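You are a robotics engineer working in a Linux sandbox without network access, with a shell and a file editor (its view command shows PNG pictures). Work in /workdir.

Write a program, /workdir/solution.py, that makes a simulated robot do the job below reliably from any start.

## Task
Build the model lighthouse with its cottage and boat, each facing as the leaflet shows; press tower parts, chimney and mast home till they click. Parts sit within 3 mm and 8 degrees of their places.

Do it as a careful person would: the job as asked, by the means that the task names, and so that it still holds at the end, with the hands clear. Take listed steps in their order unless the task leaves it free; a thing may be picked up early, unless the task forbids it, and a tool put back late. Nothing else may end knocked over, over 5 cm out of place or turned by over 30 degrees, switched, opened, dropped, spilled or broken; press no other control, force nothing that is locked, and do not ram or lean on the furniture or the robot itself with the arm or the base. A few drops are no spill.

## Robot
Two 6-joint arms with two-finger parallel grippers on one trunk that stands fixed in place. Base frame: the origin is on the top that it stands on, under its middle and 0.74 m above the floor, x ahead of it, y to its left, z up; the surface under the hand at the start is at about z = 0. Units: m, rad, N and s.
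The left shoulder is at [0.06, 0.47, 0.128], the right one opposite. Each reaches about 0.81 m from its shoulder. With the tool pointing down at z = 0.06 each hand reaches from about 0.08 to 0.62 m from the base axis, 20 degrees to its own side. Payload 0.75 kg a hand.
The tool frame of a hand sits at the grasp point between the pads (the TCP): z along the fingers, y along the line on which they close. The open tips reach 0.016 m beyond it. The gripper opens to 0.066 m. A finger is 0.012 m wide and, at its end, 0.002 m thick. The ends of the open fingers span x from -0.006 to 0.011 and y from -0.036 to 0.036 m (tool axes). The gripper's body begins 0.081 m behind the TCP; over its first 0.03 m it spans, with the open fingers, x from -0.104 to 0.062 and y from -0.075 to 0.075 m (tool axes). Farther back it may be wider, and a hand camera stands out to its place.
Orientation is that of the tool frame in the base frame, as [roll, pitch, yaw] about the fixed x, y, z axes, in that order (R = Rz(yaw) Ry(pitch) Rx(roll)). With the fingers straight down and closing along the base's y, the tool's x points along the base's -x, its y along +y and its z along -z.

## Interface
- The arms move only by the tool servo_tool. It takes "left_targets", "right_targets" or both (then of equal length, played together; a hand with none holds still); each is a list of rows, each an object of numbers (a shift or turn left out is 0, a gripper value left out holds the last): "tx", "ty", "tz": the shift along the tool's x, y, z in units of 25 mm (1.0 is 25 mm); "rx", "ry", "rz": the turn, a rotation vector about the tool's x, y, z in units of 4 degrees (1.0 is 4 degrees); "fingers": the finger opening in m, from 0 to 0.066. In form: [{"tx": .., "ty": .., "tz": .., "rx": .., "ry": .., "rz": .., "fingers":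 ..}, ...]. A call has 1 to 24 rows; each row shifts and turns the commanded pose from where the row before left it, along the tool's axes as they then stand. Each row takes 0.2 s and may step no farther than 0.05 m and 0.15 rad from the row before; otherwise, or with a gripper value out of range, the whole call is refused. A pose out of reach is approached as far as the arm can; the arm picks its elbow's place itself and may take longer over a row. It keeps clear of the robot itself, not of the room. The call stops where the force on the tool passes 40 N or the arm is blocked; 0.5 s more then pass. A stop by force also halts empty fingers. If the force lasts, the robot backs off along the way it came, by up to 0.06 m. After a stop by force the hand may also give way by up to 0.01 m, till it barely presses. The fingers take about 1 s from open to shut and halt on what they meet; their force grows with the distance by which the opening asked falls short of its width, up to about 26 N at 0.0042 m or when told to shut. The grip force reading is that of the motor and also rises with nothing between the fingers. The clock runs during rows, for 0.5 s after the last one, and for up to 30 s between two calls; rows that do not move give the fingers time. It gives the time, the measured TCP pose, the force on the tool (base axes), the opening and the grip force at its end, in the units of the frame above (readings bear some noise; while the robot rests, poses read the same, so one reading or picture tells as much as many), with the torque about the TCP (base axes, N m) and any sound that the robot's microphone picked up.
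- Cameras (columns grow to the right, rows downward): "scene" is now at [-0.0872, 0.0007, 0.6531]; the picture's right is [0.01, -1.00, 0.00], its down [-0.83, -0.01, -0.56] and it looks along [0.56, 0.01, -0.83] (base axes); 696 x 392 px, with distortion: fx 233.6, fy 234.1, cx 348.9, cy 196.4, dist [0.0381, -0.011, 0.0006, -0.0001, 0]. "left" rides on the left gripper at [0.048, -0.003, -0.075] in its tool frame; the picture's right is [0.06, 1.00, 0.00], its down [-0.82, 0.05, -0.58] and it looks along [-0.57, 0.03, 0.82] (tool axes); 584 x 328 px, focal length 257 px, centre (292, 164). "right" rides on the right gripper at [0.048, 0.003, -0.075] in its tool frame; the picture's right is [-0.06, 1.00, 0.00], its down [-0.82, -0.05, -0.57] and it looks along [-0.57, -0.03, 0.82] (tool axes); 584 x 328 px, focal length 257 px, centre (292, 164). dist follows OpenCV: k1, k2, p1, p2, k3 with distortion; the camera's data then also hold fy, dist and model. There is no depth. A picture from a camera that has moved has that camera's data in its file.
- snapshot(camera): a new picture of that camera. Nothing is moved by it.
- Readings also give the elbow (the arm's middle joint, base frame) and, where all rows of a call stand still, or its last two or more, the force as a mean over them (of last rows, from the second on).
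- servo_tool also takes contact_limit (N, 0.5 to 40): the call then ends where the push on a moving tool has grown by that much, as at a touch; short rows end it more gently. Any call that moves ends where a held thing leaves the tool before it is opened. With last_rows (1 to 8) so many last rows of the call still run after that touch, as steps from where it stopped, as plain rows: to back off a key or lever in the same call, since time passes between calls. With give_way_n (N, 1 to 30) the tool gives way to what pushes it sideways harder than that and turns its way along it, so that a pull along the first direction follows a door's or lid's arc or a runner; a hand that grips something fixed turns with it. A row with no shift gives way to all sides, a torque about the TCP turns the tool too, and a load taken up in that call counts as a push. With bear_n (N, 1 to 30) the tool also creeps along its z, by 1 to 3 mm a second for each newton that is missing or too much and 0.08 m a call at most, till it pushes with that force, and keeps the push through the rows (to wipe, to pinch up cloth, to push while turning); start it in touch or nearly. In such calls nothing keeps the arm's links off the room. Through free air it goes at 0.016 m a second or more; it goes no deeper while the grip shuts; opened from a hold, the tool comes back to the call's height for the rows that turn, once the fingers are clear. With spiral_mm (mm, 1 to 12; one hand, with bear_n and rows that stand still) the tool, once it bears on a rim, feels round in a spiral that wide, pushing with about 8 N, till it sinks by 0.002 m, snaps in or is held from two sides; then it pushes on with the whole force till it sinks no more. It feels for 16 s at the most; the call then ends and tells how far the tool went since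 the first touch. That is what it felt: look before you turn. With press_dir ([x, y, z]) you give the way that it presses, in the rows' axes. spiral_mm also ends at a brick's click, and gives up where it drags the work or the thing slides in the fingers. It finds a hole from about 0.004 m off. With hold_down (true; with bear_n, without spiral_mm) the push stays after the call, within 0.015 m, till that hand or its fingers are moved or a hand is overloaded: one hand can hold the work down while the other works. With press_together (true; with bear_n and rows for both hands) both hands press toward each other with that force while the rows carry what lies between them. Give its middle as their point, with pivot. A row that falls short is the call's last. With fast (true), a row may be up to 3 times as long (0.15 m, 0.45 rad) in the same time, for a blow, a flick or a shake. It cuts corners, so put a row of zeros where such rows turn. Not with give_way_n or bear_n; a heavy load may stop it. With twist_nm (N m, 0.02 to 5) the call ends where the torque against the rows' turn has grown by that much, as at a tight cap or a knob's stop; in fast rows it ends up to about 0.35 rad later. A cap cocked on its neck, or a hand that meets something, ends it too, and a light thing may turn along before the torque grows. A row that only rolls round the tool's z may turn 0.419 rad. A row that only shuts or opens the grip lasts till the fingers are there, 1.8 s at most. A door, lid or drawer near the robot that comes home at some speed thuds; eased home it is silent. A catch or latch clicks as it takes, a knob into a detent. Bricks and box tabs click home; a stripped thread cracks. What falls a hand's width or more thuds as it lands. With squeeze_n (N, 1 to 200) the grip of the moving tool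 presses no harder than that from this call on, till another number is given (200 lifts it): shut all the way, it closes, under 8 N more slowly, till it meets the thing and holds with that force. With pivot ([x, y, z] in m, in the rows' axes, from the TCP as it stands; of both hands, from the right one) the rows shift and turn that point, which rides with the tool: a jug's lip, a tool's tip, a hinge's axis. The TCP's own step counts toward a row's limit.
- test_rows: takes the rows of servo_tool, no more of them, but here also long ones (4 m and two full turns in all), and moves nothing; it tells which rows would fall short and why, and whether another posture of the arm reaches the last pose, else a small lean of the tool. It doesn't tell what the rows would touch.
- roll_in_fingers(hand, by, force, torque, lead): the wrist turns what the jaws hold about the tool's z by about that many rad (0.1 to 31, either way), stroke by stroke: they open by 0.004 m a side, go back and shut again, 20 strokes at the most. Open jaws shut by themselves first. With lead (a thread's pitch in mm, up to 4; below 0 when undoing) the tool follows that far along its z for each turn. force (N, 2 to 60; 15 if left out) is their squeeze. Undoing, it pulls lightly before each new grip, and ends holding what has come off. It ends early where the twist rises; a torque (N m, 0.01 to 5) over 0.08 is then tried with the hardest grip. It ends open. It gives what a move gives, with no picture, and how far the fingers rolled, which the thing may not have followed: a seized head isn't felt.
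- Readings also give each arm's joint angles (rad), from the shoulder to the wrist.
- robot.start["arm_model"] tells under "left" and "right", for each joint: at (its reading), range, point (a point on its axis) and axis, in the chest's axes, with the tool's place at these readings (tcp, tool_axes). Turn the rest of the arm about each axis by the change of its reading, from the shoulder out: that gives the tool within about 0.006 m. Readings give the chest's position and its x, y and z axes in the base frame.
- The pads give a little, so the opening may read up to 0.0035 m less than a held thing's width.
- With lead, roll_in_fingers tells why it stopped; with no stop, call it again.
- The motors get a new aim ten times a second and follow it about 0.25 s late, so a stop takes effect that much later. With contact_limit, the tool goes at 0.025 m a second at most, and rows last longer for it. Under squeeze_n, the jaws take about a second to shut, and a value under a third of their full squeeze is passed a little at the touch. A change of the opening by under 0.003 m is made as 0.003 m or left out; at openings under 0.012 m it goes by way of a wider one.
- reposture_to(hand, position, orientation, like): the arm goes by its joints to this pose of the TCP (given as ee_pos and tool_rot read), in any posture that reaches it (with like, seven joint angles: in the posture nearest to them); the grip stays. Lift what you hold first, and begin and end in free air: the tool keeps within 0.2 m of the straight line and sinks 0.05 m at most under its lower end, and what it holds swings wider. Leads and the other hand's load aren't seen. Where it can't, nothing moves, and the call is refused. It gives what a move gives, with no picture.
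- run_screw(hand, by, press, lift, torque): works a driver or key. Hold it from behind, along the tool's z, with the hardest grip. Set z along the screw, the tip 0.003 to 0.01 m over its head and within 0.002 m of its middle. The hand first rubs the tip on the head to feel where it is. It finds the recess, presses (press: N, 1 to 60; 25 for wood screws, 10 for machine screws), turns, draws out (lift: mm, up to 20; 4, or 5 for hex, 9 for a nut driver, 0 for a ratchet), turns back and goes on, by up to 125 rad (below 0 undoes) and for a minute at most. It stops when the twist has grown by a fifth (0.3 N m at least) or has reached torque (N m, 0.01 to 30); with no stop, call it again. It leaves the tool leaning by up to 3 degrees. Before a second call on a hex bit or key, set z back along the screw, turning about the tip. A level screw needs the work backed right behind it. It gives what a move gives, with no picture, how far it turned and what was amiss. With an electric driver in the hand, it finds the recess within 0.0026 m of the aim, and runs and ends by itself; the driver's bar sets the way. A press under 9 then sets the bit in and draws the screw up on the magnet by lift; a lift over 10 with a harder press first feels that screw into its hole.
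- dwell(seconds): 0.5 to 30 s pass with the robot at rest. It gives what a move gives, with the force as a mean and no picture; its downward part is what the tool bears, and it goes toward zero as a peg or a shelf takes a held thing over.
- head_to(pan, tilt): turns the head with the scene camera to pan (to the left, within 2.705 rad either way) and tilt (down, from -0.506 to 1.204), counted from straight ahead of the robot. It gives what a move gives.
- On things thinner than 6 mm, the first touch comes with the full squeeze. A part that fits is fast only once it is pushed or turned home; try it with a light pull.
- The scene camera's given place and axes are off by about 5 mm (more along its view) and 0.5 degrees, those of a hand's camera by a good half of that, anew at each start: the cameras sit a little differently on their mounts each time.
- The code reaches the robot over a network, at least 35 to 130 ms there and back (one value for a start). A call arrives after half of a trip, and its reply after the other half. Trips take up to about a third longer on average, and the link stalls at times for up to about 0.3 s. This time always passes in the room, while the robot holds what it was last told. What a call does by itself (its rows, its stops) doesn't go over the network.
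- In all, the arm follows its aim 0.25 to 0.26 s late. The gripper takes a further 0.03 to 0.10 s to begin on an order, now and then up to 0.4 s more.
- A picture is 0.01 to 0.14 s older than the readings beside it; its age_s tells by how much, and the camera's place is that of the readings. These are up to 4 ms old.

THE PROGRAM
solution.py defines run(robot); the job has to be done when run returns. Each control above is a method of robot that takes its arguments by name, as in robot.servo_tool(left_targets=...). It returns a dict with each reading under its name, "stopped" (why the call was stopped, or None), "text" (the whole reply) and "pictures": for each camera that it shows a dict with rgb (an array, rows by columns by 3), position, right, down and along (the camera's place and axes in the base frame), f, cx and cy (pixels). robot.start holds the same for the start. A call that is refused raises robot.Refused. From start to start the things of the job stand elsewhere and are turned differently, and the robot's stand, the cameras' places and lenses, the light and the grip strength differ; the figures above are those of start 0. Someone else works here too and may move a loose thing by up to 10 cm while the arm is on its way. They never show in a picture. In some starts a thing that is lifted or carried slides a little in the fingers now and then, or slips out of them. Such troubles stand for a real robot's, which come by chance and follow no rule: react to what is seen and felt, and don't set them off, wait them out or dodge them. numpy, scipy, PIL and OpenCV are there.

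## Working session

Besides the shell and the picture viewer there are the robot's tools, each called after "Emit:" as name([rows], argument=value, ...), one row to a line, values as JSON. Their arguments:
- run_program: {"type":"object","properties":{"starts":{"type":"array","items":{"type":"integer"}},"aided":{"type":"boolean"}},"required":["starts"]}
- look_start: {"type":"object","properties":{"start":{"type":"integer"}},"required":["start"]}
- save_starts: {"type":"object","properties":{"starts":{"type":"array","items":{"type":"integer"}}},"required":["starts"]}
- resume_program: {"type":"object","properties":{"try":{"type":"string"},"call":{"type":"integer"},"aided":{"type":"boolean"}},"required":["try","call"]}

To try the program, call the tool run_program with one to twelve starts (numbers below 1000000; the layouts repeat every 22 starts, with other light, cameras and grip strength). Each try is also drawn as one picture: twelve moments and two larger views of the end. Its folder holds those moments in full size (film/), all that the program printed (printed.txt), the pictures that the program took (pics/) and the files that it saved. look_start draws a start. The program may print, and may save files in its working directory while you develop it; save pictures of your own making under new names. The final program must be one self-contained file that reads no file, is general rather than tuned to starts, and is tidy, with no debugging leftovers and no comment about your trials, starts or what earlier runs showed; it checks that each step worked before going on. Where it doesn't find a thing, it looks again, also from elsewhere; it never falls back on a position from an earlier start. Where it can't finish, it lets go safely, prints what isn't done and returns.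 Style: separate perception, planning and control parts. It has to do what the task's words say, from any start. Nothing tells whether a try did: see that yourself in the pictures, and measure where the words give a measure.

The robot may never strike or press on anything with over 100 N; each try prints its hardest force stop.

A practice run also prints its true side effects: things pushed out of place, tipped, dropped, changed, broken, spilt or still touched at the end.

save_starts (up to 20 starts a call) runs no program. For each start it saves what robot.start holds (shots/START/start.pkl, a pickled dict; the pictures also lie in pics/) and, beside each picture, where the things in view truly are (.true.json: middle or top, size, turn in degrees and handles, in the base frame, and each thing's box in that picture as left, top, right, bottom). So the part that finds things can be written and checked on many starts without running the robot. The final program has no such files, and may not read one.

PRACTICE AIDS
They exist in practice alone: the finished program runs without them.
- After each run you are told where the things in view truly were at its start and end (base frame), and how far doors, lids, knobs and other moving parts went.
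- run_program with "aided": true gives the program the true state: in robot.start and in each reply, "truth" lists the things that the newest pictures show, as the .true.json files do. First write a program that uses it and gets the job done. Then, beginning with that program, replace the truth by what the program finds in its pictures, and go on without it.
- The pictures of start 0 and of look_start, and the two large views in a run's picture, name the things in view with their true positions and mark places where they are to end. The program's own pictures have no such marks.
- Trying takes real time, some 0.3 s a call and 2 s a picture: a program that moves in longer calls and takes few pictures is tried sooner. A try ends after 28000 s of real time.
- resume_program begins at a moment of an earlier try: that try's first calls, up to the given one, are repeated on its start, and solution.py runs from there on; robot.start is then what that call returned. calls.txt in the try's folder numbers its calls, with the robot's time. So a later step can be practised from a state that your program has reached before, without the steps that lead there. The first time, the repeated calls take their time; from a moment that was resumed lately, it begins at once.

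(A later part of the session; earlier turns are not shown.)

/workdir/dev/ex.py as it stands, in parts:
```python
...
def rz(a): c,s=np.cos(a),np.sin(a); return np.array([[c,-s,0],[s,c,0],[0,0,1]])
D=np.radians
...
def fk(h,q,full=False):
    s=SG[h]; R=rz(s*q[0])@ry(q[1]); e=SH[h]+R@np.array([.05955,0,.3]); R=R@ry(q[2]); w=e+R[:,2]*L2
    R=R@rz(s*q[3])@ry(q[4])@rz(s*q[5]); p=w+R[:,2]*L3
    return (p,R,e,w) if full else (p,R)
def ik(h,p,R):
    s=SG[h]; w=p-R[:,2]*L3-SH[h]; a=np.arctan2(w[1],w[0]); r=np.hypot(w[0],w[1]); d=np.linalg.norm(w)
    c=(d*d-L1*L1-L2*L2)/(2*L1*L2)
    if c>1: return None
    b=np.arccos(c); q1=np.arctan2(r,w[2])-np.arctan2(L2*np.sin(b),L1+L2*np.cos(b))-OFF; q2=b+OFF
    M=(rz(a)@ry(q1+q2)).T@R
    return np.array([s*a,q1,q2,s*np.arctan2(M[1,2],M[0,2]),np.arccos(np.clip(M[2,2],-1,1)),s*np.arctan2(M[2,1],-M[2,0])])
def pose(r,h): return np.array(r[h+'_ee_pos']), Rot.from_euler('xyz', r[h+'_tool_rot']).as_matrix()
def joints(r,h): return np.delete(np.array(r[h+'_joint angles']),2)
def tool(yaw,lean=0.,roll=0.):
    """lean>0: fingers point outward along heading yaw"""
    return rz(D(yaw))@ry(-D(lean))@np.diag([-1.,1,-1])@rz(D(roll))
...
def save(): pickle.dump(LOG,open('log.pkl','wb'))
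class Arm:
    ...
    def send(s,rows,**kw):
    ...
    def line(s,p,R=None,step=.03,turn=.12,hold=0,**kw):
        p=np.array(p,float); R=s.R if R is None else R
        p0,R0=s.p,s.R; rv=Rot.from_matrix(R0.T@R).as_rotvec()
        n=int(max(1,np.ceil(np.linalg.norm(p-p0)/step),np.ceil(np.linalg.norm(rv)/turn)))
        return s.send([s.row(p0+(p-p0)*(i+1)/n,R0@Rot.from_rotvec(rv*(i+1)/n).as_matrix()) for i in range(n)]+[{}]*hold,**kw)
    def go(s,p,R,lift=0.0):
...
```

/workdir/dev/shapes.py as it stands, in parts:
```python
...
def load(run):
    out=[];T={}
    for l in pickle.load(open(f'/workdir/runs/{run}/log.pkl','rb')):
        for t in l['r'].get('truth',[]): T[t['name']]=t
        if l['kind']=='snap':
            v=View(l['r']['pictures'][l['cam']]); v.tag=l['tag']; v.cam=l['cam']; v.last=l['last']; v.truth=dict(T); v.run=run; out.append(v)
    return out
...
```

```bash
cd /workdir && cut -c1-330 runs/008_start0/printed.txt | head -95
```

```text
every row is in reach
dict_keys(['stopped', 'text', 'right hand would fall short', 'truth', 'pictures']) right hand would fall short: row 1 (row 1: the arm is stretched; short by 0.589 m and 0.0 rad; no clear posture reaches the last pose from here)
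REPOST [ 0.6473  0.3983  1.4005  0.0137  0.732  -0.0233] [ 0.648  0.405  1.412  0.01   0.745 -0.019] 3.5 time: 3.5|left_ee_pos: [0.3423, 0.0852, 0.2167]|left_tool_rot: [3.128, -0.009, 3.136]|left_contact_force: [4.7, -5.7, 3.6]|left_wrist_torque: [0.19, 0.24, -0.01]|left_opening: 0.066|left_finger_force: ... .1282]|chest axes: [
at [-0.8  7.4 10.3 -0.7 14.2  1. ] [  0.8  -7.4 -10.3   0.7 -14.2  -1. ] [-9.2, -5.8, -1.3] [-0.17, 0.22, 0.0] 3.5 
step 1 [-0.8  8.7  9.8  7.4  6.4 -0.8] [ 2.8 -3.7 -4.8 -4.4 -3.4  3.8] [-0.2, 0.3, 4.3] [-0.17, 0.08, -0.01] 4.3 
step 2 [-0.6 13.4 16.2  5.6  3.3  2.4] [ 4.6 -3.4 -6.2  0.4  2.7  3.6] [-1.3, -2.2, 1.5] [0.21, -0.19, -0.03] 5.0 
step 3 [ 2.3 20.2 19.9  4.3 10.7  9.1] [ 3.7 -5.2 -4.9  4.7 -1.7 -0.1] [-1.0, -2.9, 2.3] [0.16, -0.24, -0.01] 5.8 
step 4 [ 3.6 25.4 23.7 12.7 10.8  8.3] [ 4.4 -5.4 -3.7 -0.7  1.2  3.7] [-0.3, -0.7, 2.9] [0.1, -0.27, 0.01] 6.6 
step 5 [ 6.8 26.6 32.6 11.7 15.5 13.7] [ 3.2 -1.6 -7.6  3.3 -0.5  1.3] [-0.2, -0.7, 2.6] [0.12, -0.25, 0.03] 7.4 
step 6 [ 8.4 32.3 37.4 12.8 17.  16.9] [ 3.6 -2.3 -7.4  5.2  1.   1.1] [-2.0, -1.7, 2.5] [-0.04, -0.08, 0.05] 8.2 
step 5 [ 8.1 33.4 37.4 16.  15.9 14.3] [  1.9  -8.4 -12.4  -1.   -0.9   0.7] [2.1, 1.3, 2.3] [-0.24, 0.15, 0.0] 9.0 
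step 4 [ 8.  33.6 37.3 16.1 14.7 14.1] [  0.  -13.6 -17.3  -4.1  -2.7  -2.1] [-4.8, -3.9, -1.9] [0.18, -0.09, -0.05] 9.8 
step 3 [ 8.1 33.5 32.8  1.3 10.4 18. ] [ -2.1 -18.5 -17.8   7.7  -1.4  -9. ] [0.6, 0.3, -1.1] [-0.12, 0.3, -0.02] 10.6 
step 2 [ 7.3 33.1 25.2  2.   9.5 11.6] [ -3.3 -23.1 -15.2   4.   -3.5  -5.6] [0.7, 1.7, -1.8] [-0.22, 0.18, 0.01] 11.4 
step 1 [ 5.2 33.7 17.1  2.2  9.1  8.1] [ -3.2 -28.7 -12.1   0.8  -6.1  -5.1] [-0.1, -0.1, -3.8] [0.15, -0.05, -0.02] 12.3 
step 0 [ 4.  30.3 14.5  0.  -1.   4.3] [ -4.  -30.3 -14.5  -0.    1.   -4.3] [7.9, 7.0, -2.8] [-0.18, 0.2, -0.01] 13.1 
step -1 [ 1.6 29.9  4.6  0.5  5.4  0.3] [ -3.6 -34.9  -9.6  -3.5  -8.4  -3.3] [2.8, 2.5, -5.3] [0.2, -0.13, -0.04] 13.9 
step -2 [  1.3  20.9   2.1 -10.4  -0.3   1.6] [ -5.3 -30.9 -12.1   4.4  -5.7  -7.6] [7.0, 6.4, -1.6] [-0.23, 0.19, 0.02] 14.8 
step -3 [-2.3 15.3  2.2 -8.2 -4.9 -6.1] [ -3.7 -30.3 -17.2  -0.8  -4.1  -2.9] [4.9, 5.4, -3.5] [-0.22, 0.17, 0.04] 15.5 
step -4 [ -3.   13.9  -9.3 -16.   -3.2  -8.1] [ -5.  -33.9 -10.7   4.   -8.8  -3.9] [3.5, 4.8, -5.1] [-0.07, 0.0, -0.02] 16.4 
step -5 [ -7.1   5.9  -8.8  -7.2 -11.8 -21.7] [ -2.9 -30.9 -16.2  -7.8  -3.2   6.7] [5.1, 4.0, -3.5] [-0.18, 0.13, -0.02] 17.2 
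step -6 [ -8.6   2.8 -17.  -15.2 -10.9 -23.9] [ -3.4 -32.8 -13.   -2.8  -7.1   5.9] [4.2, 3.4, -4.2] [0.04, 0.02, -0.02] 18.1 
step -7 [-11.7  -5.4 -18.2 -17.3 -17.7 -24.1] [ -2.3 -29.6 -16.8  -3.7  -3.3   3.1] [4.2, 3.5, -3.2] [-0.19, 0.1, 0.04] 18.9 
step -6 [-11.9  -5.5 -17.7 -19.6 -17.9 -17.8] [ -0.1 -24.5 -12.3   1.6  -0.1  -0.2] [2.3, 2.1, -2.3] [0.04, -0.22, 0.03] 19.6 
step -5 [-11.9  -4.4 -19.3 -18.8 -11.4 -17. ] [  1.9 -20.6  -5.7   3.8  -3.6   2. ] [1.0, 1.4, -2.1] [0.02, -0.11, -0.01] 20.4 
step -4 [-12.1  -5.2 -18.1 -10.7  -7.5 -18.6] [  4.1 -14.8  -1.9  -1.3  -4.5   6.6] [-1.8, -0.4, 0.3] [-0.08, -0.07, 0.02] 21.2 
step -3 [-10.6  -5.  -18.4  -9.6  -3.2 -16.7] [  4.6 -10.    3.4   0.6  -5.8   7.7] [-3.0, -2.2, 1.5] [0.09, -0.29, 0.06] 22.0 
step -2 [ -6.6   0.5 -14.4  -9.1  -2.5 -10.1] [  2.6 -10.5   4.4   3.1  -3.5   4.1] [-0.7, -0.7, 3.2] [-0.08, -0.06, 0.05] 22.8 
step -1 [ -2.    3.1  -2.  -11.6  -3.5   1.8] [-0.  -8.1 -3.   8.6  0.5 -4.8] [0.4, -0.1, 2.3] [0.09, -0.28, 0.01] 23.6 
step 0 [ 1.6  5.9  2.  -7.1  0.9  3.8] [-1.6 -5.9 -2.   7.1 -0.9 -3.8] [-2.6, -1.8, 2.1] [0.02, -0.13, 0.04] 24.4 
step 1 [ 2.9 11.   6.1  0.6  1.8  8.2] [-0.9 -6.  -1.1  2.4  1.2 -5.2] [0.3, 0.6, 2.8] [0.03, -0.1, 0.01] 25.2 
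step 2 [ 4.1 12.4 18.1  3.4  2.3  6.2] [-0.1 -2.4 -8.1  2.6  3.7 -0.2] [-0.6, -0.5, 3.1] [0.08, 0.02, -0.03] 25.9 
step 3 [ 5.3 21.4 22.6  2.1  7.9 11.6] [ 0.7 -6.4 -7.6  6.9  1.1 -2.6] [-3.4, -3.3, 2.1] [0.14, -0.21, 0.02] 26.7 
REPOST [ 0.6427  0.4609  1.0621  0.0041  0.6587 -0.005 ] [ 0.646  0.466  1.08   0.003  0.665 -0.003] 27.9 time: 27.9|left_ee_pos: [0.3422, 0.0852, 0.2167]|left_tool_rot: [3.128, -0.009, 3.136]|left_contact_force: [4.2, -5.8, 2.9]|left_wrist_torque: [0.16, 0.19, 0.0]|left_opening: 0.066|left_finger_force:  ... .1282]|chest axes: 
at [ 3.3  5.1 19.7 -1.4  3.1  4.3] [ -3.3  -5.1 -19.7   1.4  -3.1  -4.3] [-11.1, -8.8, -4.1] [0.03, 0.09, 0.0] 27.9 
step 1 [ 3.4 12.8 14.3 -2.8  9.8  6.1] [-1.4 -7.8 -9.3  5.8 -6.8 -3.1] [-7.2, -5.5, -2.2] [-0.01, -0.14, -0.03] 28.9 
step 2 [ 2.6 17.6 15.4  3.8 12.9  4.8] [ 1.4 -7.6 -5.4  2.2 -6.9  1.2] [-8.4, -6.4, -2.2] [0.12, -0.19, 0.01] 29.7 
step 3 [ 3.2 23.7 18.8  3.3 15.3 11.8] [ 2.8 -8.7 -3.8  5.7 -6.3 -2.8] [-8.4, -7.5, -3.6] [0.2, -0.23, 0.03] 30.5 
step 4 [ 5.7 27.6 22.5  9.9 14.4 13.9] [ 2.3 -7.6 -2.5  2.1 -2.4 -1.9] [0.7, -0.1, 2.5] [0.04, 0.02, 0.02] 31.5 
step 5 [ 7.9 32.9 31.1 13.  10.3 16.9] [ 2.1 -7.9 -6.1  2.   4.7 -1.9] [-3.8, -3.1, 1.4] [0.0, -0.15, -0.03] 32.3 
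step 6 [ 9.3 40.3 33.6 15.9 19.4 15. ] [  2.7 -10.3  -3.6   2.1  -1.4   3. ] [0.4, 1.0, 4.7] [-0.12, 0.25, 0.02] 33.0 
step 5 [10.3 39.  37.1 11.5 15.3 18.9] [ -0.3 -14.  -12.1   3.5  -0.3  -3.9] [-6.3, -5.0, -2.6] [0.06, -0.23, 0.02] 33.8 
step 4 [10.8 39.9 29.6  6.5 17.  18.5] [ -2.8 -19.9  -9.6   5.5  -5.   -6.5] [-7.6, -6.0, -3.8] [0.06, 0.0, -0.02] 34.6 
step 3 [ 8.2 40.4 20.1 15.8 21.1  7. ] [ -2.2 -25.4  -5.1  -6.8 -12.1   2. ] [-3.1, -2.3, -3.0] [-0.07, 0.01, -0.04] 35.4 
step 2 [ 6.2 40.4 20.5 13.1 13.9  1.3] [ -2.2 -30.4 -10.5  -7.1  -7.9   4.7] [1.1, 1.7, -2.2] [-0.23, 0.17, 0.01] 36.2 
step 1 [ 4.8 40.3  9.8 -0.6 12.8  6.5] [ -2.8 -35.3  -4.8   3.6  -9.8  -3.5] [6.4, 5.7, -0.3] [-0.12, 0.21, -0.03] 37.3 
step 0 [ 2.  39.6  8.6  2.8  7.7 -1. ] [ -2.  -39.6  -8.6  -2.8  -7.7   1. ] [3.8, 3.0, -4.2] [-0.2, 0.19, -0.03] 38.0 
step -1 [ 0.7 36.7  1.1  0.6  4.1 -6.7] [ -2.7 -41.7  -6.1  -3.6  -7.1   3.7] [2.9, 2.7, -4.3] [-0.06, 0.15, -0.03] 39.0 
step -2 [ -0.3  37.  -14.3  -9.7   9.2   0.3] [ -3.7 -47.    4.3   3.7 -15.2  -6.3] [6.1, 4.8, -3.5] [0.02, 0.09, 0.06] 39.8 
step -3 [ -4.4  27.3 -15.3  -3.3   7.6 -14.7] [ -1.6 -42.3   0.3  -5.7 -16.6   5.7] [9.8, 8.6, -0.7] [-0.25, 0.17, -0.04] 40.5 
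step -4 [ -4.6  23.1 -17.4 -14.9  -0.2  -7. ] [ -3.4 -43.1  -2.6   2.9 -11.8  -5. ] [3.3, 2.3, -6.2] [0.21, -0.12, 0.02] 41.3 
step -5 [-11.1  10.7 -17.3 -11.6  -8.2 -18.3] [  1.1 -35.7  -7.7  -3.4  -6.8   3.3] [11.0, 8.0, 0.9] [-0.18, 0.27, -0.04] 42.1 
step -6 [-14.   11.1 -23.4  -4.1  -9.7 -28.9] [  2.  -41.1  -6.6 -13.9  -8.3  10.9] [3.0, 2.7, -4.3] [-0.13, -0.04, 0.01] 42.9 
step -7 [-14.2   2.5 -24.2  -9.4 -16.7 -30.4] [  0.2 -37.5 -10.8 -11.6  -4.3   9.4] [7.4, 5.1, -0.8] [-0.22, 0.2, -0.04] 43.7 
step -6 [-15.3   1.9 -26.6 -21.9 -13.6 -15.6] [  3.3 -31.9  -3.4   3.9  -4.4  -2.4] [8.7, 6.4, 1.8] [-0.09, 0.22, -0.03] 44.5 
step -5 [-14.2   2.3 -24.8 -12.2 -14.3 -16.8] [  4.2 -27.3  -0.2  -2.8  -0.7   1.8] [10.4, 7.4, 3.4] [-0.02, 0.0, -0.01] 45.3 
step -4 [-10.8   2.7 -22.4 -15.2  -2.  -12.1] [  2.8 -22.7   2.4   3.2 -10.    0.1] [0.9, 0.5, -0.3] [0.22, -0.15, 0.0] 46.0 
step -3 [ -8.6   1.9 -15.1 -16.8  -4.2  -3.1] [  2.6 -16.9   0.1   7.8  -4.8  -5.9] [3.9, 3.0, 1.9] [0.15, -0.18, 0.02] 46.8 
step -2 [-7.5  2.5 -0.5 -8.3 -7.2 -5.6] [  3.5 -12.5  -9.5   2.3   1.2  -0.4] [5.3, 4.0, 4.1] [-0.2, 0.16, -0.02] 47.6 
step -1 [-3.3  3.3  0.9 -5.3 -0.4 -4.6] [ 1.3 -8.3 -5.9  2.3 -2.6  1.6] [-7.4, -5.4, -2.6] [0.1, -0.22, -0.02] 48.4 
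step 0 [-3.   6.3  1.  -1.7  4.6 -2.7] [ 3.  -6.3 -1.   1.7 -4.6  2.7] [-1.9, -1.5, 1.8] [0.09, -0.18, 0.0] 49.2 
step 1 [-0.2  8.4 16.3  5.4  1.2  1. ] [  2.2  -3.4 -11.3  -2.4   1.8   2. ] [-5.2, -4.4, 0.1] [0.1, -0.21, 0.02] 50.0 
step 2 [ 0.5 11.  23.   8.1  0.8  2.9] [  3.5  -1.  -13.   -2.1   5.2   3.1] [-1.1, -1.1, 1.4] [0.05, 0.07, 0.05] 50.9 
step 3 [ 4.3 23.1 20.1  4.1  9.6  9.9] [ 1.7 -8.1 -5.1  4.9 -0.6 -0.9] [-5.2, -3.2, 0.8] [0.09, -0.16, -0.01] 51.6 
REPOST [ 0.18   -0.2414  2.4712  0.0349 -0.1354 -0.0318] [ 0.178 -0.223  2.473 -0.012 -0.129  0.014] 54.0 time: 54.0|left_ee_pos: [0.3422, 0.0852, 0.2167]|left_tool_rot: [3.128, -0.009, 3.136]|left_contact_force: [4.1, -5.7, 2.9]|left_wrist_torque: [0.12, 0.22, -0.03]|left_opening: 0.066|left_finger_force ... .1282]|chest axes: 
[ 0.176 -0.279  2.452  0.04  -0.049 -0.035] [-0.0043 -0.0015 -0.0121]
[ 0.176 -0.314  2.409  0.023  0.031 -0.021] [-0.0024 -0.0006 -0.0131]
[ 0.182 -0.351  2.367 -0.012  0.11   0.016] [-0.003   0.0008 -0.0137]
[ 0.127 -0.091  1.929  0.168  0.279 -0.187] [-0.0028  0.0021 -0.0099]
[ 0.213 -0.075  1.906 -0.108  0.288  0.127] [-0.0026 -0.0014 -0.0095]
REPOST [-0.1072  0.4069  1.4235  0.0017  0.7876 -0.0033] [-0.11   0.412  1.442  0.     0.785 -0.002] 60.1 time: 60.1|left_ee_pos: [0.3422, 0.0852, 0.2167]|left_tool_rot: [3.128, -0.009, 3.136]|left_contact_force: [3.6, -5.8, 3.0]|left_wrist_torque: [0.14, 0.24, -0.01]|left_opening: 0.066|left_finger_force ... .1282]|chest axes: 
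at [-4.7  6.2 -6.6  1.8 16.  -2.3] [  4.7  -6.2   6.6  -1.8 -16.    2.3] [1.7, -0.3, 4.2] [-0.04, 0.26, 0.03] 63.2 
press [-4.3 12.1  4.1  1.6 -0.6 -1.8] [  4.3  -3.6  -0.   -1.5 -12.    1.8] [1.4, -0.6, 3.6] [-0.03, 0.24, 0.03] 64.4 
press [ -3.3  13.6  11.5  -3.4 -14.5   5.2] [  3.3   3.7  -3.8   3.6 -10.5  -5.3] [-1.4, -0.3, 12.6] [0.0, 0.51, 0.01] 65.6 
press [ -3.7  13.   14.1  -1.4 -18.5   1.3] [  3.7  13.1  -2.9   1.6 -18.9  -1.5] [-10.7, 0.5, 19.9] [0.13, 0.67, -0.03] 66.8 
press [ -3.7  10.7  21.5   0.9 -30.6  -0.7] [  3.7  24.6  -7.1  -0.6 -19.1   0.4] [-14.0, 1.5, 23.9] [0.08, 0.76, 0.03] 68.0 
press [ -2.5  12.3  22.6  -1.1 -43.3   4.7] [  2.5  32.2  -5.3   1.4 -18.5  -5. ] [-18.9, 2.0, 28.6] [0.03, 0.79, -0.01] 69.2 
REPOST [-0.1993  0.4486  1.3562  0.3372  0.9073 -0.6992] [-0.201  0.456  1.37   0.333  0.908 -0.7  ] 72.0 time: 72.0|left_ee_pos: [0.3422, 0.0852, 0.2167]|left_tool_rot: [3.128, -0.009, 3.136]|left_contact_force: [3.5, -5.0, 3.2]|left_wrist_torque: [0.18, 0.18, -0.04]|left_opening: 0.066|left_finger_force ... .1282]|chest axes: 
at [-1.8  6.8 -3.1 -4.4 11.1 -2.1] [  1.8  -6.8   3.1   4.4 -11.1   2.1] [1.3, -0.3, 4.6] [-0.01, 0.2, 0.09] 74.4 
press [-2.1 14.7  3.7  4.1 -4.8 -9.4] [ 2.1 -6.4  0.4  2.8 -6.4  0.7] [1.5, -0.3, 4.5] [0.01, 0.28, 0.13] 75.6 
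press [ -2.2  21.5   8.1  10.1 -15.3 -16.4] [ 2.2 -4.8 -0.2  4.  -6.9 -1.3] [1.6, 0.1, 3.7] [0.03, 0.27, 0.16] 76.8 
press [ -2.6  24.5  11.5  17.8 -21.4 -21.1] [  2.6   0.8  -0.1   3.7 -11.6  -5.7] [-2.5, -0.2, 11.1] [0.04, 0.4, 0.17] 77.9 
press [ -4.1  24.1  15.8  29.1 -26.4 -28.3] [  4.1  10.   -1.1  -0.1 -17.4  -7.8] [-9.4, -0.4, 19.2] [0.12, 0.59, 0.18] 79.1 
press [ -4.5  23.1  19.9  36.2 -33.4 -32.6] [  4.5  19.9  -2.3   0.6 -20.9 -12.9] [-13.7, 0.7, 24.0] [0.12, 0.66, 0.16] 80.3 
press [ -3.8  23.6  21.8  42.3 -43.3 -37.7] [  3.8  28.5  -1.6   2.5 -21.4 -17.5] [-18.5, 1.0, 26.9] [0.1, 0.67, 0.15] 81.5 
r [ 0.62  -0.53  -0.005] err [-1.  -0.5 19.7] [ 1.  -0.6 -0.4] stopped in row 3 (right hand): the force on the tool passed its limit at 48 N (the readings are from after the stop); the commanded pose is now the measured one [-0.21  0.6   1.52  0.5   0.61 -0.9 ] [-2.1, 1.3, 0.6] 0.0
press [ -7.3  21.6  26.1  63.1 -44.2 -56.7] [  7.3  39.8  -3.4 -10.  -30.8  -8.4] [-2.1, 1.3, 0.6] [-0.04, 0.07, 0.07] 82.6 stopped in row 3 (right hand): the force on the tool passed its limit at 48 N (the readings are from after the stop); the commanded pose is now the measured one
```

```bash
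cd /workdir/dev && cat > t7.py <<'E'
from ex import *
L=[l for l in pickle.load(open('/workdir/runs/008_start0/log.pkl','rb')) if l['kind']=='move']
h='right'
Dq=[];
for l in L[1:32]:
    r=l['r']; q=ik(h,*pose(r,h)); c=ik(h,*l['cmd']); j=joints(r,h)
    p,R=pose(r,h); p2,R2=fk(h,j)
    print(np.round((c-q)*1000,1),np.round((c-j)*1000,1),np.round((p-p2)*1000,1),np.round(Rot.from_matrix(R@R2.T).as_rotvec()*1000,1), r['left_joint angles'],r['left_tool_rot'],r['left_ee_pos'])
print(L[3]['r']['text'])
print(L[3]['r']['right_tool_rot'],L[3]['r']['right_joint angles'])
import pickle
S=pickle.load(open('/workdir/shots/0/start.pkl','rb')); print(S['arm_model'])
E
python3 t7.py
```

```text
[ 2.8 -3.7 -4.8 -4.4 -3.4  3.8] [ 1.3 -3.7 -4.5 -2.3 -5.   0.7] [ 0.5 -0.4  0. ] [ 1.  -0.8  0.5] [0.939, 0.449, 0.0, 0.976, -0.002, 1.735, 0.932] [3.128, -0.009, 3.136] [0.3423, 0.0852, 0.2167]
[ 4.6 -3.4 -6.2  0.4  2.7  3.6] [ 3.3 -3.7 -4.5  2.7  1.   3.7] [ 0.2 -0.5 -0.3] [ 1.9  1.1 -2. ] [0.939, 0.449, 0.0, 0.976, -0.002, 1.735, 0.932] [3.128, -0.009, 3.136] [0.3423, 0.0852, 0.2167]
[ 3.7 -5.2 -4.9  4.7 -1.7 -0.1] [ 4.3 -5.7 -5.5  3.7 -1.   2.7] [-0.1  0.1  0.4] [ 0.6  0.1 -1.6] [0.939, 0.449, 0.0, 0.976, -0.002, 1.735, 0.932] [3.128, -0.009, 3.136] [0.3423, 0.0852, 0.2167]
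[ 4.4 -5.4 -3.7 -0.7  1.2  3.7] [ 4.3 -3.7 -5.5 -2.3  2.   4.7] [ 0.4 -0.1 -0.4] [-1.2 -0.1 -0.6] [0.939, 0.449, 0.0, 0.976, -0.002, 1.735, 0.932] [3.128, -0.009, 3.136] [0.3423, 0.0852, 0.2167]
[ 3.2 -1.6 -7.6  3.3 -0.5  1.3] [ 3.3 -2.7 -7.5  2.7 -2.   1.7] [0.2 0.1 0.7] [ 1.1 -2.2 -0.1] [0.939, 0.449, 0.0, 0.976, -0.002, 1.735, 0.932] [3.128, -0.009, 3.136] [0.3423, 0.0852, 0.2167]
[ 3.6 -2.3 -7.4  5.2  1.   1.1] [ 5.3 -2.7 -7.5  3.7 -0.   4.7] [-0.3  0.7  0.3] [ 1.2 -0.9 -1.1] [0.939, 0.449, 0.0, 0.976, -0.002, 1.735, 0.932] [3.128, -0.009, 3.136] [0.3423, 0.0852, 0.2167]
[  1.9  -8.4 -12.4  -1.   -0.9   0.7] [  3.3  -9.7 -12.5  -1.3  -2.    0.7] [-0.3  0.7  0.9] [ 1.3 -2.2  1.4] [0.939, 0.449, 0.0, 0.976, -0.002, 1.735, 0.932] [3.128, -0.009, 3.136] [0.3423, 0.0852, 0.2167]
[  0.  -13.6 -17.3  -4.1  -2.7  -2.1] [  1.3 -14.7 -17.5  -4.3  -3.   -1.3] [-0.3  0.6  0.7] [ 1.1 -1.   0.6] [0.939, 0.449, 0.0, 0.976, -0.002, 1.735, 0.932] [3.128, -0.009, 3.136] [0.3423, 0.0852, 0.2167]
[ -2.1 -18.5 -17.8   7.7  -1.4  -9. ] [ -0.7 -19.7 -17.5   6.7  -3.   -7.3] [-0.2  0.6  0.7] [ 1.4 -1.9  0.1] [0.939, 0.449, 0.0, 0.976, -0.002, 1.735, 0.932] [3.128, -0.009, 3.136] [0.3423, 0.0852, 0.2167]
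[ -3.3 -23.1 -15.2   4.   -3.5  -5.6] [ -2.7 -24.7 -13.5   5.7  -6.   -7.3] [-0.3  0.4  0.5] [ 2.1 -1.4  1.4] [0.939, 0.449, 0.0, 0.976, -0.002, 1.735, 0.932] [3.128, -0.009, 3.136] [0.3423, 0.0852, 0.2167]
[ -3.2 -28.7 -12.1   0.8  -6.1  -5.1] [ -3.7 -29.7 -11.5   0.7  -7.   -3.3] [ 0.2 -0.2  0.4] [ 1.4 -0.5 -2. ] [0.939, 0.449, 0.0, 0.976, -0.002, 1.735, 0.932] [3.128, -0.009, 3.136] [0.3423, 0.0852, 0.2167]
[ -4.  -30.3 -14.5  -0.    1.   -4.3] [ -3.7 -30.7 -13.5  -0.3  -1.   -4.3] [-0.   0.1  0. ] [ 0.6 -1.2  0.2] [0.939, 0.449, 0.0, 0.976, -0.002, 1.735, 0.932] [3.128, -0.009, 3.136] [0.3423, 0.0852, 0.2167]
[ -3.6 -34.9  -9.6  -3.5  -8.4  -3.3] [ -3.7 -34.7  -9.5  -3.3  -8.   -3.3] [-0.  -0.1 -0.2] [-0.2  0.7 -0.3] [0.939, 0.449, 0.0, 0.976, -0.002, 1.735, 0.932] [3.128, -0.009, 3.136] [0.3422, 0.0852, 0.2167]
[ -5.3 -30.9 -12.1   4.4  -5.7  -7.6] [ -4.7 -30.7 -14.5   2.7  -5.   -3.3] [0.3 0.3 0.7] [ 1.5 -0.7 -2.7] [0.939, 0.449, 0.0, 0.976, -0.002, 1.735, 0.932] [3.128, -0.009, 3.136] [0.3423, 0.0852, 0.2167]
[ -3.7 -30.3 -17.2  -0.8  -4.1  -2.9] [ -2.7 -30.7 -17.5  -0.3  -3.   -1.3] [-0.5  0.4  0.2] [ 0.8  1.2 -0.5] [0.939, 0.449, 0.0, 0.976, -0.002, 1.735, 0.932] [3.128, -0.009, 3.136] [0.3423, 0.0852, 0.2167]
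[ -5.  -33.9 -10.7   4.   -8.8  -3.9] [ -4.7 -33.7 -10.5   1.7 -10.   -2.3] [ 0.2 -0.  -0.1] [-0.5 -1.4 -0.5] [0.939, 0.449, 0.0, 0.976, -0.002, 1.735, 0.932] [3.128, -0.009, 3.136] [0.3422, 0.0852, 0.2167]
[ -2.9 -30.9 -16.2  -7.8  -3.2   6.7] [ -3.7 -31.7 -15.5  -4.3  -4.    5.7] [-0.  -0.   0.2] [ 2.8  1.1 -0.8] [0.939, 0.449, 0.0, 0.976, -0.002, 1.735, 0.932] [3.128, -0.009, 3.136] [0.3422, 0.0852, 0.2167]
[ -3.4 -32.8 -13.   -2.8  -7.1   5.9] [ -3.7 -32.7 -11.5  -1.3  -9.    3.7] [-0.  -0.  -0.5] [ 0.3 -0.1  1. ] [0.939, 0.449, 0.0, 0.976, -0.002, 1.735, 0.932] [3.128, -0.009, 3.136] [0.3422, 0.0852, 0.2167]
[ -2.3 -29.6 -16.8  -3.7  -3.3   3.1] [ -1.7 -29.7 -16.5  -4.3  -3.    2.7] [-0.2  0.1 -0.1] [-1.  -0.1  1. ] [0.939, 0.449, 0.0, 0.976, -0.002, 1.735, 0.932] [3.128, -0.009, 3.136] [0.3422, 0.0852, 0.2167]
[ -0.1 -24.5 -12.3   1.6  -0.1  -0.2] [  0.3 -24.7 -11.5   2.7  -0.    0.7] [-0.4  0.2 -0.2] [ 0.9  1.5 -0.6] [0.939, 0.449, 0.0, 0.976, -0.002, 1.735, 0.932] [3.128, -0.009, 3.136] [0.3422, 0.0852, 0.2167]
[  1.9 -20.6  -5.7   3.8  -3.6   2. ] [  2.3 -19.7  -6.5   3.7  -4.    3.7] [ 0.1  0.3 -0.2] [ 0.9  0.3 -1. ] [0.939, 0.449, 0.0, 0.976, -0.002, 1.735, 0.932] [3.128, -0.009, 3.136] [0.3422, 0.0852, 0.2167]
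[  4.1 -14.8  -1.9  -1.3  -4.5   6.6] [  4.3 -14.7  -1.5  -0.3  -6.    6.7] [-0.   0.3 -0.1] [ 1.4 -0.1 -0.2] [0.939, 0.449, 0.0, 0.976, -0.002, 1.735, 0.932] [3.128, -0.009, 3.136] [0.3422, 0.0852, 0.2167]
[  4.6 -10.    3.4   0.6  -5.8   7.7] [ 4.3 -9.7  3.5  1.7 -8.   5.7] [0.3 0.2 0. ] [ 1.  -1.5  1. ] [0.939, 0.449, 0.0, 0.976, -0.002, 1.735, 0.932] [3.128, -0.009, 3.136] [0.3422, 0.0852, 0.2167]
[  2.6 -10.5   4.4   3.1  -3.5   4.1] [  2.3 -11.7   4.5   4.7  -4.    1.7] [0.  0.  0.7] [ 1.1 -1.2  1.2] [0.939, 0.449, 0.0, 0.976, -0.002, 1.735, 0.932] [3.128, -0.009, 3.136] [0.3423, 0.0852, 0.2167]
[-0.  -8.1 -3.   8.6  0.5 -4.8] [ 1.3 -7.7 -2.5  5.7 -1.  -0.3] [-0.1  0.4 -0.3] [ 0.1 -0.5 -1.8] [0.939, 0.449, 0.0, 0.976, -0.002, 1.735, 0.932] [3.128, -0.009, 3.136] [0.3422, 0.0852, 0.2167]
[-1.6 -5.9 -2.   7.1 -0.9 -3.8] [-1.7 -6.7 -0.5  6.7 -1.  -2.3] [-0.2 -0.3 -0.1] [ 0.   0.8 -1.2] [0.939, 0.449, 0.0, 0.976, -0.002, 1.735, 0.932] [3.128, -0.009, 3.136] [0.3422, 0.0852, 0.2167]
[-0.9 -6.  -1.1  2.4  1.2 -5.2] [ 0.3 -6.7  0.5 -0.3 -2.  -1.3] [-0.1  0.3  0.1] [ 1.  -2.1 -1.4] [0.939, 0.449, 0.0, 0.976, -0.002, 1.735, 0.932] [3.128, -0.009, 3.136] [0.3422, 0.0852, 0.2167]
[-0.1 -2.4 -8.1  2.6  3.7 -0.2] [ 0.3 -1.7 -8.5  5.7  1.  -1.3] [0.1 0.8 0. ] [ 3.3 -0.4  0.4] [0.939, 0.449, 0.0, 0.976, -0.002, 1.735, 0.932] [3.128, -0.009, 3.136] [0.3422, 0.0852, 0.2167]
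[ 0.7 -6.4 -7.6  6.9  1.1 -2.6] [ 0.3 -7.7 -5.5  5.7 -3.  -0.3] [ 0.4 -0.2  0.3] [ 2.  -2.6 -2.2] [0.939, 0.449, 0.0, 0.976, -0.002, 1.735, 0.932] [3.128, -0.009, 3.136] [0.3422, 0.0852, 0.2167]
[-1.4 -7.8 -9.3  5.8 -6.8 -3.1] [-1.3 -7.1 -9.9  5.1 -6.3 -2. ] [ 0.1  0.  -0.3] [-0.2  0.6 -0.6] [0.939, 0.449, 0.0, 0.976, -0.002, 1.735, 0.932] [3.128, -0.009, 3.136] [0.3422, 0.0852, 0.2167]
[ 1.4 -7.6 -5.4  2.2 -6.9  1.2] [ 0.7 -7.1 -7.9  5.1 -5.3 -1. ] [0.2 0.  0.6] [1.2 0.3 0.7] [0.939, 0.449, 0.0, 0.976, -0.002, 1.735, 0.932] [3.128, -0.009, 3.136] [0.3422, 0.0852, 0.2167]
time: 5.8
left_ee_pos: [0.3423, 0.0852, 0.2167]
left_tool_rot: [3.128, -0.009, 3.136]
left_contact_force: [5.0, -5.8, 3.6]
left_wrist_torque: [0.15, 0.25, -0.02]
left_opening: 0.066
left_finger_force: 0.1
left_joint angles: [0.939, 0.449, 0.0, 0.976, -0.002, 1.735, 0.932]
left_elbow: [0.1691, 0.322, 0.372]
right_ee_pos: [0.5138, -0.1223, 0.1292]
right_tool_rot: [3.13, 0.56, -2.491]
right_contact_force: [-1.0, -2.9, 2.3]
right_wrist_torque: [0.16, -0.24, -0.01]
right_opening: 0.066
right_finger_force: 0.0
right_joint angles: [0.649, 0.419, 0.0, 1.421, 0.019, 0.742, -0.017]
right_elbow: [0.2, -0.363, 0.3779]
right joints allow a turn about the tool's z of: [2.967, -2.967]
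chest position: [0.0, 0.0001, 0.1282]
chest axes: [[1.0, 0.0, 0.0], [0.0, 1.0, 0.0], [0.0, 0.0, 1.0]]
head pan, tilt: [0.01, 0.981]
[3.13, 0.56, -2.491] [0.649, 0.419, 0.0, 1.421, 0.019, 0.742, -0.017]
{'left': {'at': [0.93846, 0.44907, 0.0, 0.97442, 0.00087, 1.73573, 0.93288], 'range': [[-3.05433, 3.05433], [-1.81514, 1.22173], [0.0, 0.0], [0.03491, 3.10669], [-3.05433, 3.05433], [-1.8326, 2.19911], [-3.05433, 3.05433]], 'point': [[0.06, 0.47, -0.048], [0.06, 0.47, 0.0], [0.06, 0.47, 0.0], [0.1687, 0.3217, 0.2444], [0.2856, 0.1621, 0.2738], [0.3441, 0.0823, 0.2885], [0.3429, 0.0837, 0.1838]], 'axis': [[0.0, 0.0, -1.0], [0.8067, 0.591, 0.0], [0.0, 0.0, 0.0], [0.8067, 0.591, 0.0], [-0.5846, 0.7979, -0.1468], [0.8068, 0.5909, -0.0009], [0.0112, -0.0137, 0.9998]], 'slides': [False, False, False, False, False, False, False], 'tcp': [0.3419, 0.085, 0.0888], 'tool_axes': [[-0.9999, 0.005, 0.0104], [0.0051, 0.9999, 0.0137], [-0.0104, 0.0137, -0.9999]]}, 'right': {'at': [0.71401, 0.13614, 0.0, 1.43379, -0.00209, 1.58703, 0.70878], 'range': [[-3.05433, 3.05433], [-1.81514, 1.22173], [0.0, 0.0], [0.03491, 3.10669], [-3.05433, 3.05433], [-1.8326, 2.19911], [-3.05433, 3.05433]], 'point': [[0.06, -0.47, -0.048], [0.06, -0.47, 0.0], [0.06, -0.47, 0.0], [0.1354, -0.4047, 0.2892], [0.2865, -0.2737, 0.2893], [0.3621, -0.2082, 0.2894], [0.361, -0.2094, 0.1847]], 'axis': [[0.0, 0.0, 1.0], [-0.6549, 0.7557, 0.0], [0.0, 0.0, 0.0], [-0.6549, 0.7557, 0.0], [0.7557, 0.6549, 0.0007], [-0.6549, 0.7557, -0.0021], [-0.0103, -0.0117, -0.9999]], 'slides': [False, False, False, False, False, False, False], 'tcp': [0.3601, -0.2105, 0.0897], 'tool_axes': [[-0.9999, -0.0045, 0.0095], [-0.0046, 0.9999, -0.0117], [-0.0095, -0.0117, -0.9999]]}}
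```

```bash
cd /workdir && cat > solution.py <<'E'
import sys; sys.path.insert(0,'/workdir/dev')
from ex import *
def run(robot):
    h='right'
    R=Arm(robot,h); R.quiet=True
    Y=rz(D(38))
    def rep(t,r):
        p,Q=pose(r,h); q=ik(h,p,Q); c=ik(h,R.p,R.R)
        print(t,np.round(Y.T@(p-R.p)*1000,1),np.round(Y.T@Rot.from_matrix(Q@R.R.T).as_rotvec()*1000,1),np.round((c-q)*1000,1),r['time'],r['stopped'] or '')
    R.line([.42,-.33,.2])
    p0,Q0=np.array([.52,-.12,.28]),tool(38,45)
    R.go(p0,Q0)
    rep('dn',R.line(R.p+[0,0,-.04]))
    for s,n in((.00002,10),(.0002,12),(.0005,12),(.001,12),(.002,10),(.004,8)):
        for i in range(n): rep('z %.2f'%(s*1000),R.line(R.p+[0,0,-s]))
    for i in range(8): rep('4mm in 8',R.line(R.p+[0,0,-.004],step=.00051))
    for i in range(6): rep('4mm lim',R.line(R.p+[0,0,-.004],contact_limit=25))
    for i in range(5): rep('zero',R.send([{}]))
    for i in range(5): rep('roll',R.line(R.p,R.R@rz(.002)))
    for i in range(5): rep('there and back',R.send([{'tz':.02},{'tz':-.02}]))
    save()
E
```

```text
(no output)
```

Emit:
run_program(starts=[0], aided=true)

```text
start 0: the program ran to its end; ended at 91 s after 96 calls; force stops 0; side effects: none; picture: runs/009_start0/film.png
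truly, at the start (base frame, m): model island middle [0.52, -0.01, 0.02], turned 90.0 degrees; model beacon middle [0.637, -0.3, 0.02], turned 91.0 degrees; model cottage middle [0.396, 0.059, 0.018], turned -36.0 degrees; cottage roof middle [0.422, 0.295, 0.023], turned -12.0 degrees; model fishing boat middle [0.528, 0.366, 0.018], turned -128.0 degrees; wheelhouse middle [0.603, 0.241, 0.014], turned -98.0 degrees; tower foot middle [0.441, -0.23, 0.028], turned 76.0 degrees; wide red tower ring middle [0.538, -0.384, 0.026], turned 91.0 degrees; wide white tower ring middle [0.631, -0.223, 0.026], turned 91.0 degrees; narrow red tower ring middle [0.532, -0.299, 0.026], turned 91.0 degrees; narrow white tower ring middle [0.638, -0.378, 0.026], turned 91.0 degrees; tower gallery middle [0.438, -0.385, 0.015], turned 91.0 degrees; lantern glass middle [0.437, -0.305, 0.023], turned 91.0 degrees; lantern dome middle [0.536, -0.219, 0.024], turned 91.0 degrees; model chimney middle [0.684, 0.086, 0.007], turned -141.0 degrees; model mast middle [0.627, 0.204, 0.036], turned 89.0 degrees
truly, at the end (base frame, m): model island middle [0.52, -0.01, 0.02], turned 90.0 degrees; model beacon middle [0.637, -0.3, 0.02], turned 91.0 degrees; model cottage middle [0.396, 0.059, 0.018], turned -36.0 degrees; cottage roof middle [0.422, 0.295, 0.023], turned -12.0 degrees; model fishing boat middle [0.528, 0.366, 0.018], turned -128.0 degrees; wheelhouse middle [0.603, 0.241, 0.014], turned -98.0 degrees; tower foot middle [0.441, -0.23, 0.028], turned 76.0 degrees; wide red tower ring middle [0.538, -0.384, 0.026], turned 91.0 degrees; wide white tower ring middle [0.631, -0.223, 0.026], turned 91.0 degrees; narrow red tower ring middle [0.532, -0.299, 0.026], turned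 91.0 degrees; narrow white tower ring middle [0.638, -0.378, 0.026], turned 91.0 degrees; tower gallery middle [0.438, -0.385, 0.015], turned 91.0 degrees; lantern glass middle [0.437, -0.305, 0.023], turned 91.0 degrees; lantern dome middle [0.536, -0.219, 0.024], turned 91.0 degrees; model chimney middle [0.684, 0.086, 0.007], turned -141.0 degrees; model mast middle [0.627, 0.204, 0.036], turned 89.0 degrees
 -9.8 -0.5] 53.9 
z 4.00 [-0.7 -1.1  5.1] [ 1.1 -5.6 -3.5] [ 1.8  8.8  1.7  1.  -4.8 -3. ] 54.7 
z 4.00 [-0.7 -1.1  6.3] [ 1.1 -5.6 -3.5] [ 1.8 10.   4.   1.2 -8.4 -3.2] 55.5 
4mm in 8 [-0.8 -1.   4. ] [ 1.1 -1.6 -2.5] [ 1.9  6.9  2.6 -0.5 -7.9 -0.9] 57.7 
4mm in 8 [-0.  -0.9  3.7] [ 2.5 -3.6 -1.1] [ 2.5  4.9  3.6 -5.9 -5.1  4.3] 59.9 
4mm in 8 [ 0.1 -0.6  3.6] [ 1.1 -5.6 -2.5] [ 0.9  5.2  1.8  0.8 -1.5 -2.7] 62.0 
4mm in 8 [0.9 0.  3.1] [ 1.1 -5.6 -2.5] [-0.6  2.1  4.9  3.1 -1.3 -5.8] 64.2 
4mm in 8 [0.9 0.2 2.2] [ 2.5 -3.6  0.9] [ 0.7  0.7  5.  -6.9 -2.1  5.5] 66.4 
4mm in 8 [-0.   0.1  2.7] [ 2.5 -3.6  0.9] [ 0.8  4.2  1.3 -7.3 -2.   6. ] 68.6 
4mm in 8 [ 0.  -0.1  2.1] [ 1.1 -5.6 -2.5] [-0.1  4.  -1.5  2.3  3.2 -4.8] 70.8 
4mm in 8 [-0.4 -0.1 -0.1] [ 2.5  0.4 -1.1] [ 0.6  1.1 -1.8 -3.7  0.3  1.3] 73.0 
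4mm lim [ 1.  -0.2  2.7] [ 2.5 -5.6 -0.1] [ 1.1  1.7  4.2 -6.8 -0.4  5.2] 73.8 
4mm lim [ 0.4 -0.2  2.4] [ 1.1 -5.6 -1.5] [ 0.3  3.3  0.5 -0.1  1.7 -1.6] 74.5 
4mm lim [ 1.  -0.2  1.6] [ 1.1 -5.6 -1.5] [ 0.2  0.4  2.3 -0.1  2.9 -1.6] 75.3 
4mm lim [ 0.6 -0.4  1.7] [ 1.1 -5.6 -3.5] [ 0.2  2.   0.2  4.   3.5 -6.9] 76.1 
4mm lim [ 0.5 -0.2  1.8] [ 1.1 -5.6 -1.5] [ 0.2  2.2  0.1 -0.2  3.2 -1.6] 76.9 
4mm lim [ 0.9 -0.   2.4] [ 1.1 -5.6 -1.5] [-0.   2.1  2.5  0.7  1.  -2.6] 77.7 
zero [0.3 0.1 1.3] [ 1.1 -5.6 -1.5] [-0.4  2.1 -1.5  0.9  5.  -3. ] 78.5 
zero [0.3 0.1 1.3] [ 1.1 -5.6 -1.5] [-0.4  2.1 -1.5  0.9  5.  -3. ] 79.2 
zero [0.3 0.1 1.3] [ 1.1 -5.6 -1.5] [-0.4  2.1 -1.5  0.9  5.  -3. ] 80.0 
zero [0.3 0.1 1.3] [ 1.1 -5.6 -1.5] [-0.4  2.1 -1.5  0.9  5.  -3. ] 80.8 
zero [0.3 0.1 1.3] [ 1.1 -5.6 -1.5] [-0.4  2.1 -1.5  0.9  5.  -3. ] 81.6 
roll [0.1 0.2 1.1] [-0.3 -5.6 -0.1] [-0.5  2.4 -2.8  1.   6.  -1.2] 82.4 
roll [0.1 0.2 1.1] [-1.7 -5.6  1.3] [-0.5  2.4 -2.8  1.   6.   0.8] 83.2 
roll [0.1 0.2 1.1] [-3.1 -5.6  2.7] [-0.5  2.4 -2.8  1.   6.   2.8] 84.0 
roll [0.8 1.  1.8] [ 3.8 -8.7  2.7] [ -0.2   2.1  -1.2 -15.    7.6  13.2] 84.8 
roll [0.7 1.1 1.8] [ 3.8 -8.7  5.5] [  0.5   2.3  -1.6 -23.1   7.6  23.4] 85.5 
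there and back [0.8 1.4 1.7] [ 3.8 -8.7  7.5] [  0.5   1.8  -1.2 -27.5   7.6  28.9] 86.5 
there and back [0.8 1.4 1.7] [ 3.8 -8.7  7.5] [  0.5   1.8  -1.2 -27.5   7.6  28.9] 87.5 
there and back [0.8 1.4 1.5] [ 3.8 -8.7  7.5] [  0.5   1.5  -1.5 -27.6   8.1  29. ] 88.5 
there and back [0.8 1.4 1.5] [ 3.8 -8.7  7.5] [  0.5   1.5  -1.5 -27.6   8.1  29. ] 89.5 
there and back [0.8 1.4 1.5] [ 3.8 -8.7  7.5] [  0.5   1.5  -1.5 -27.6   8.1  29. ] 90.5
```

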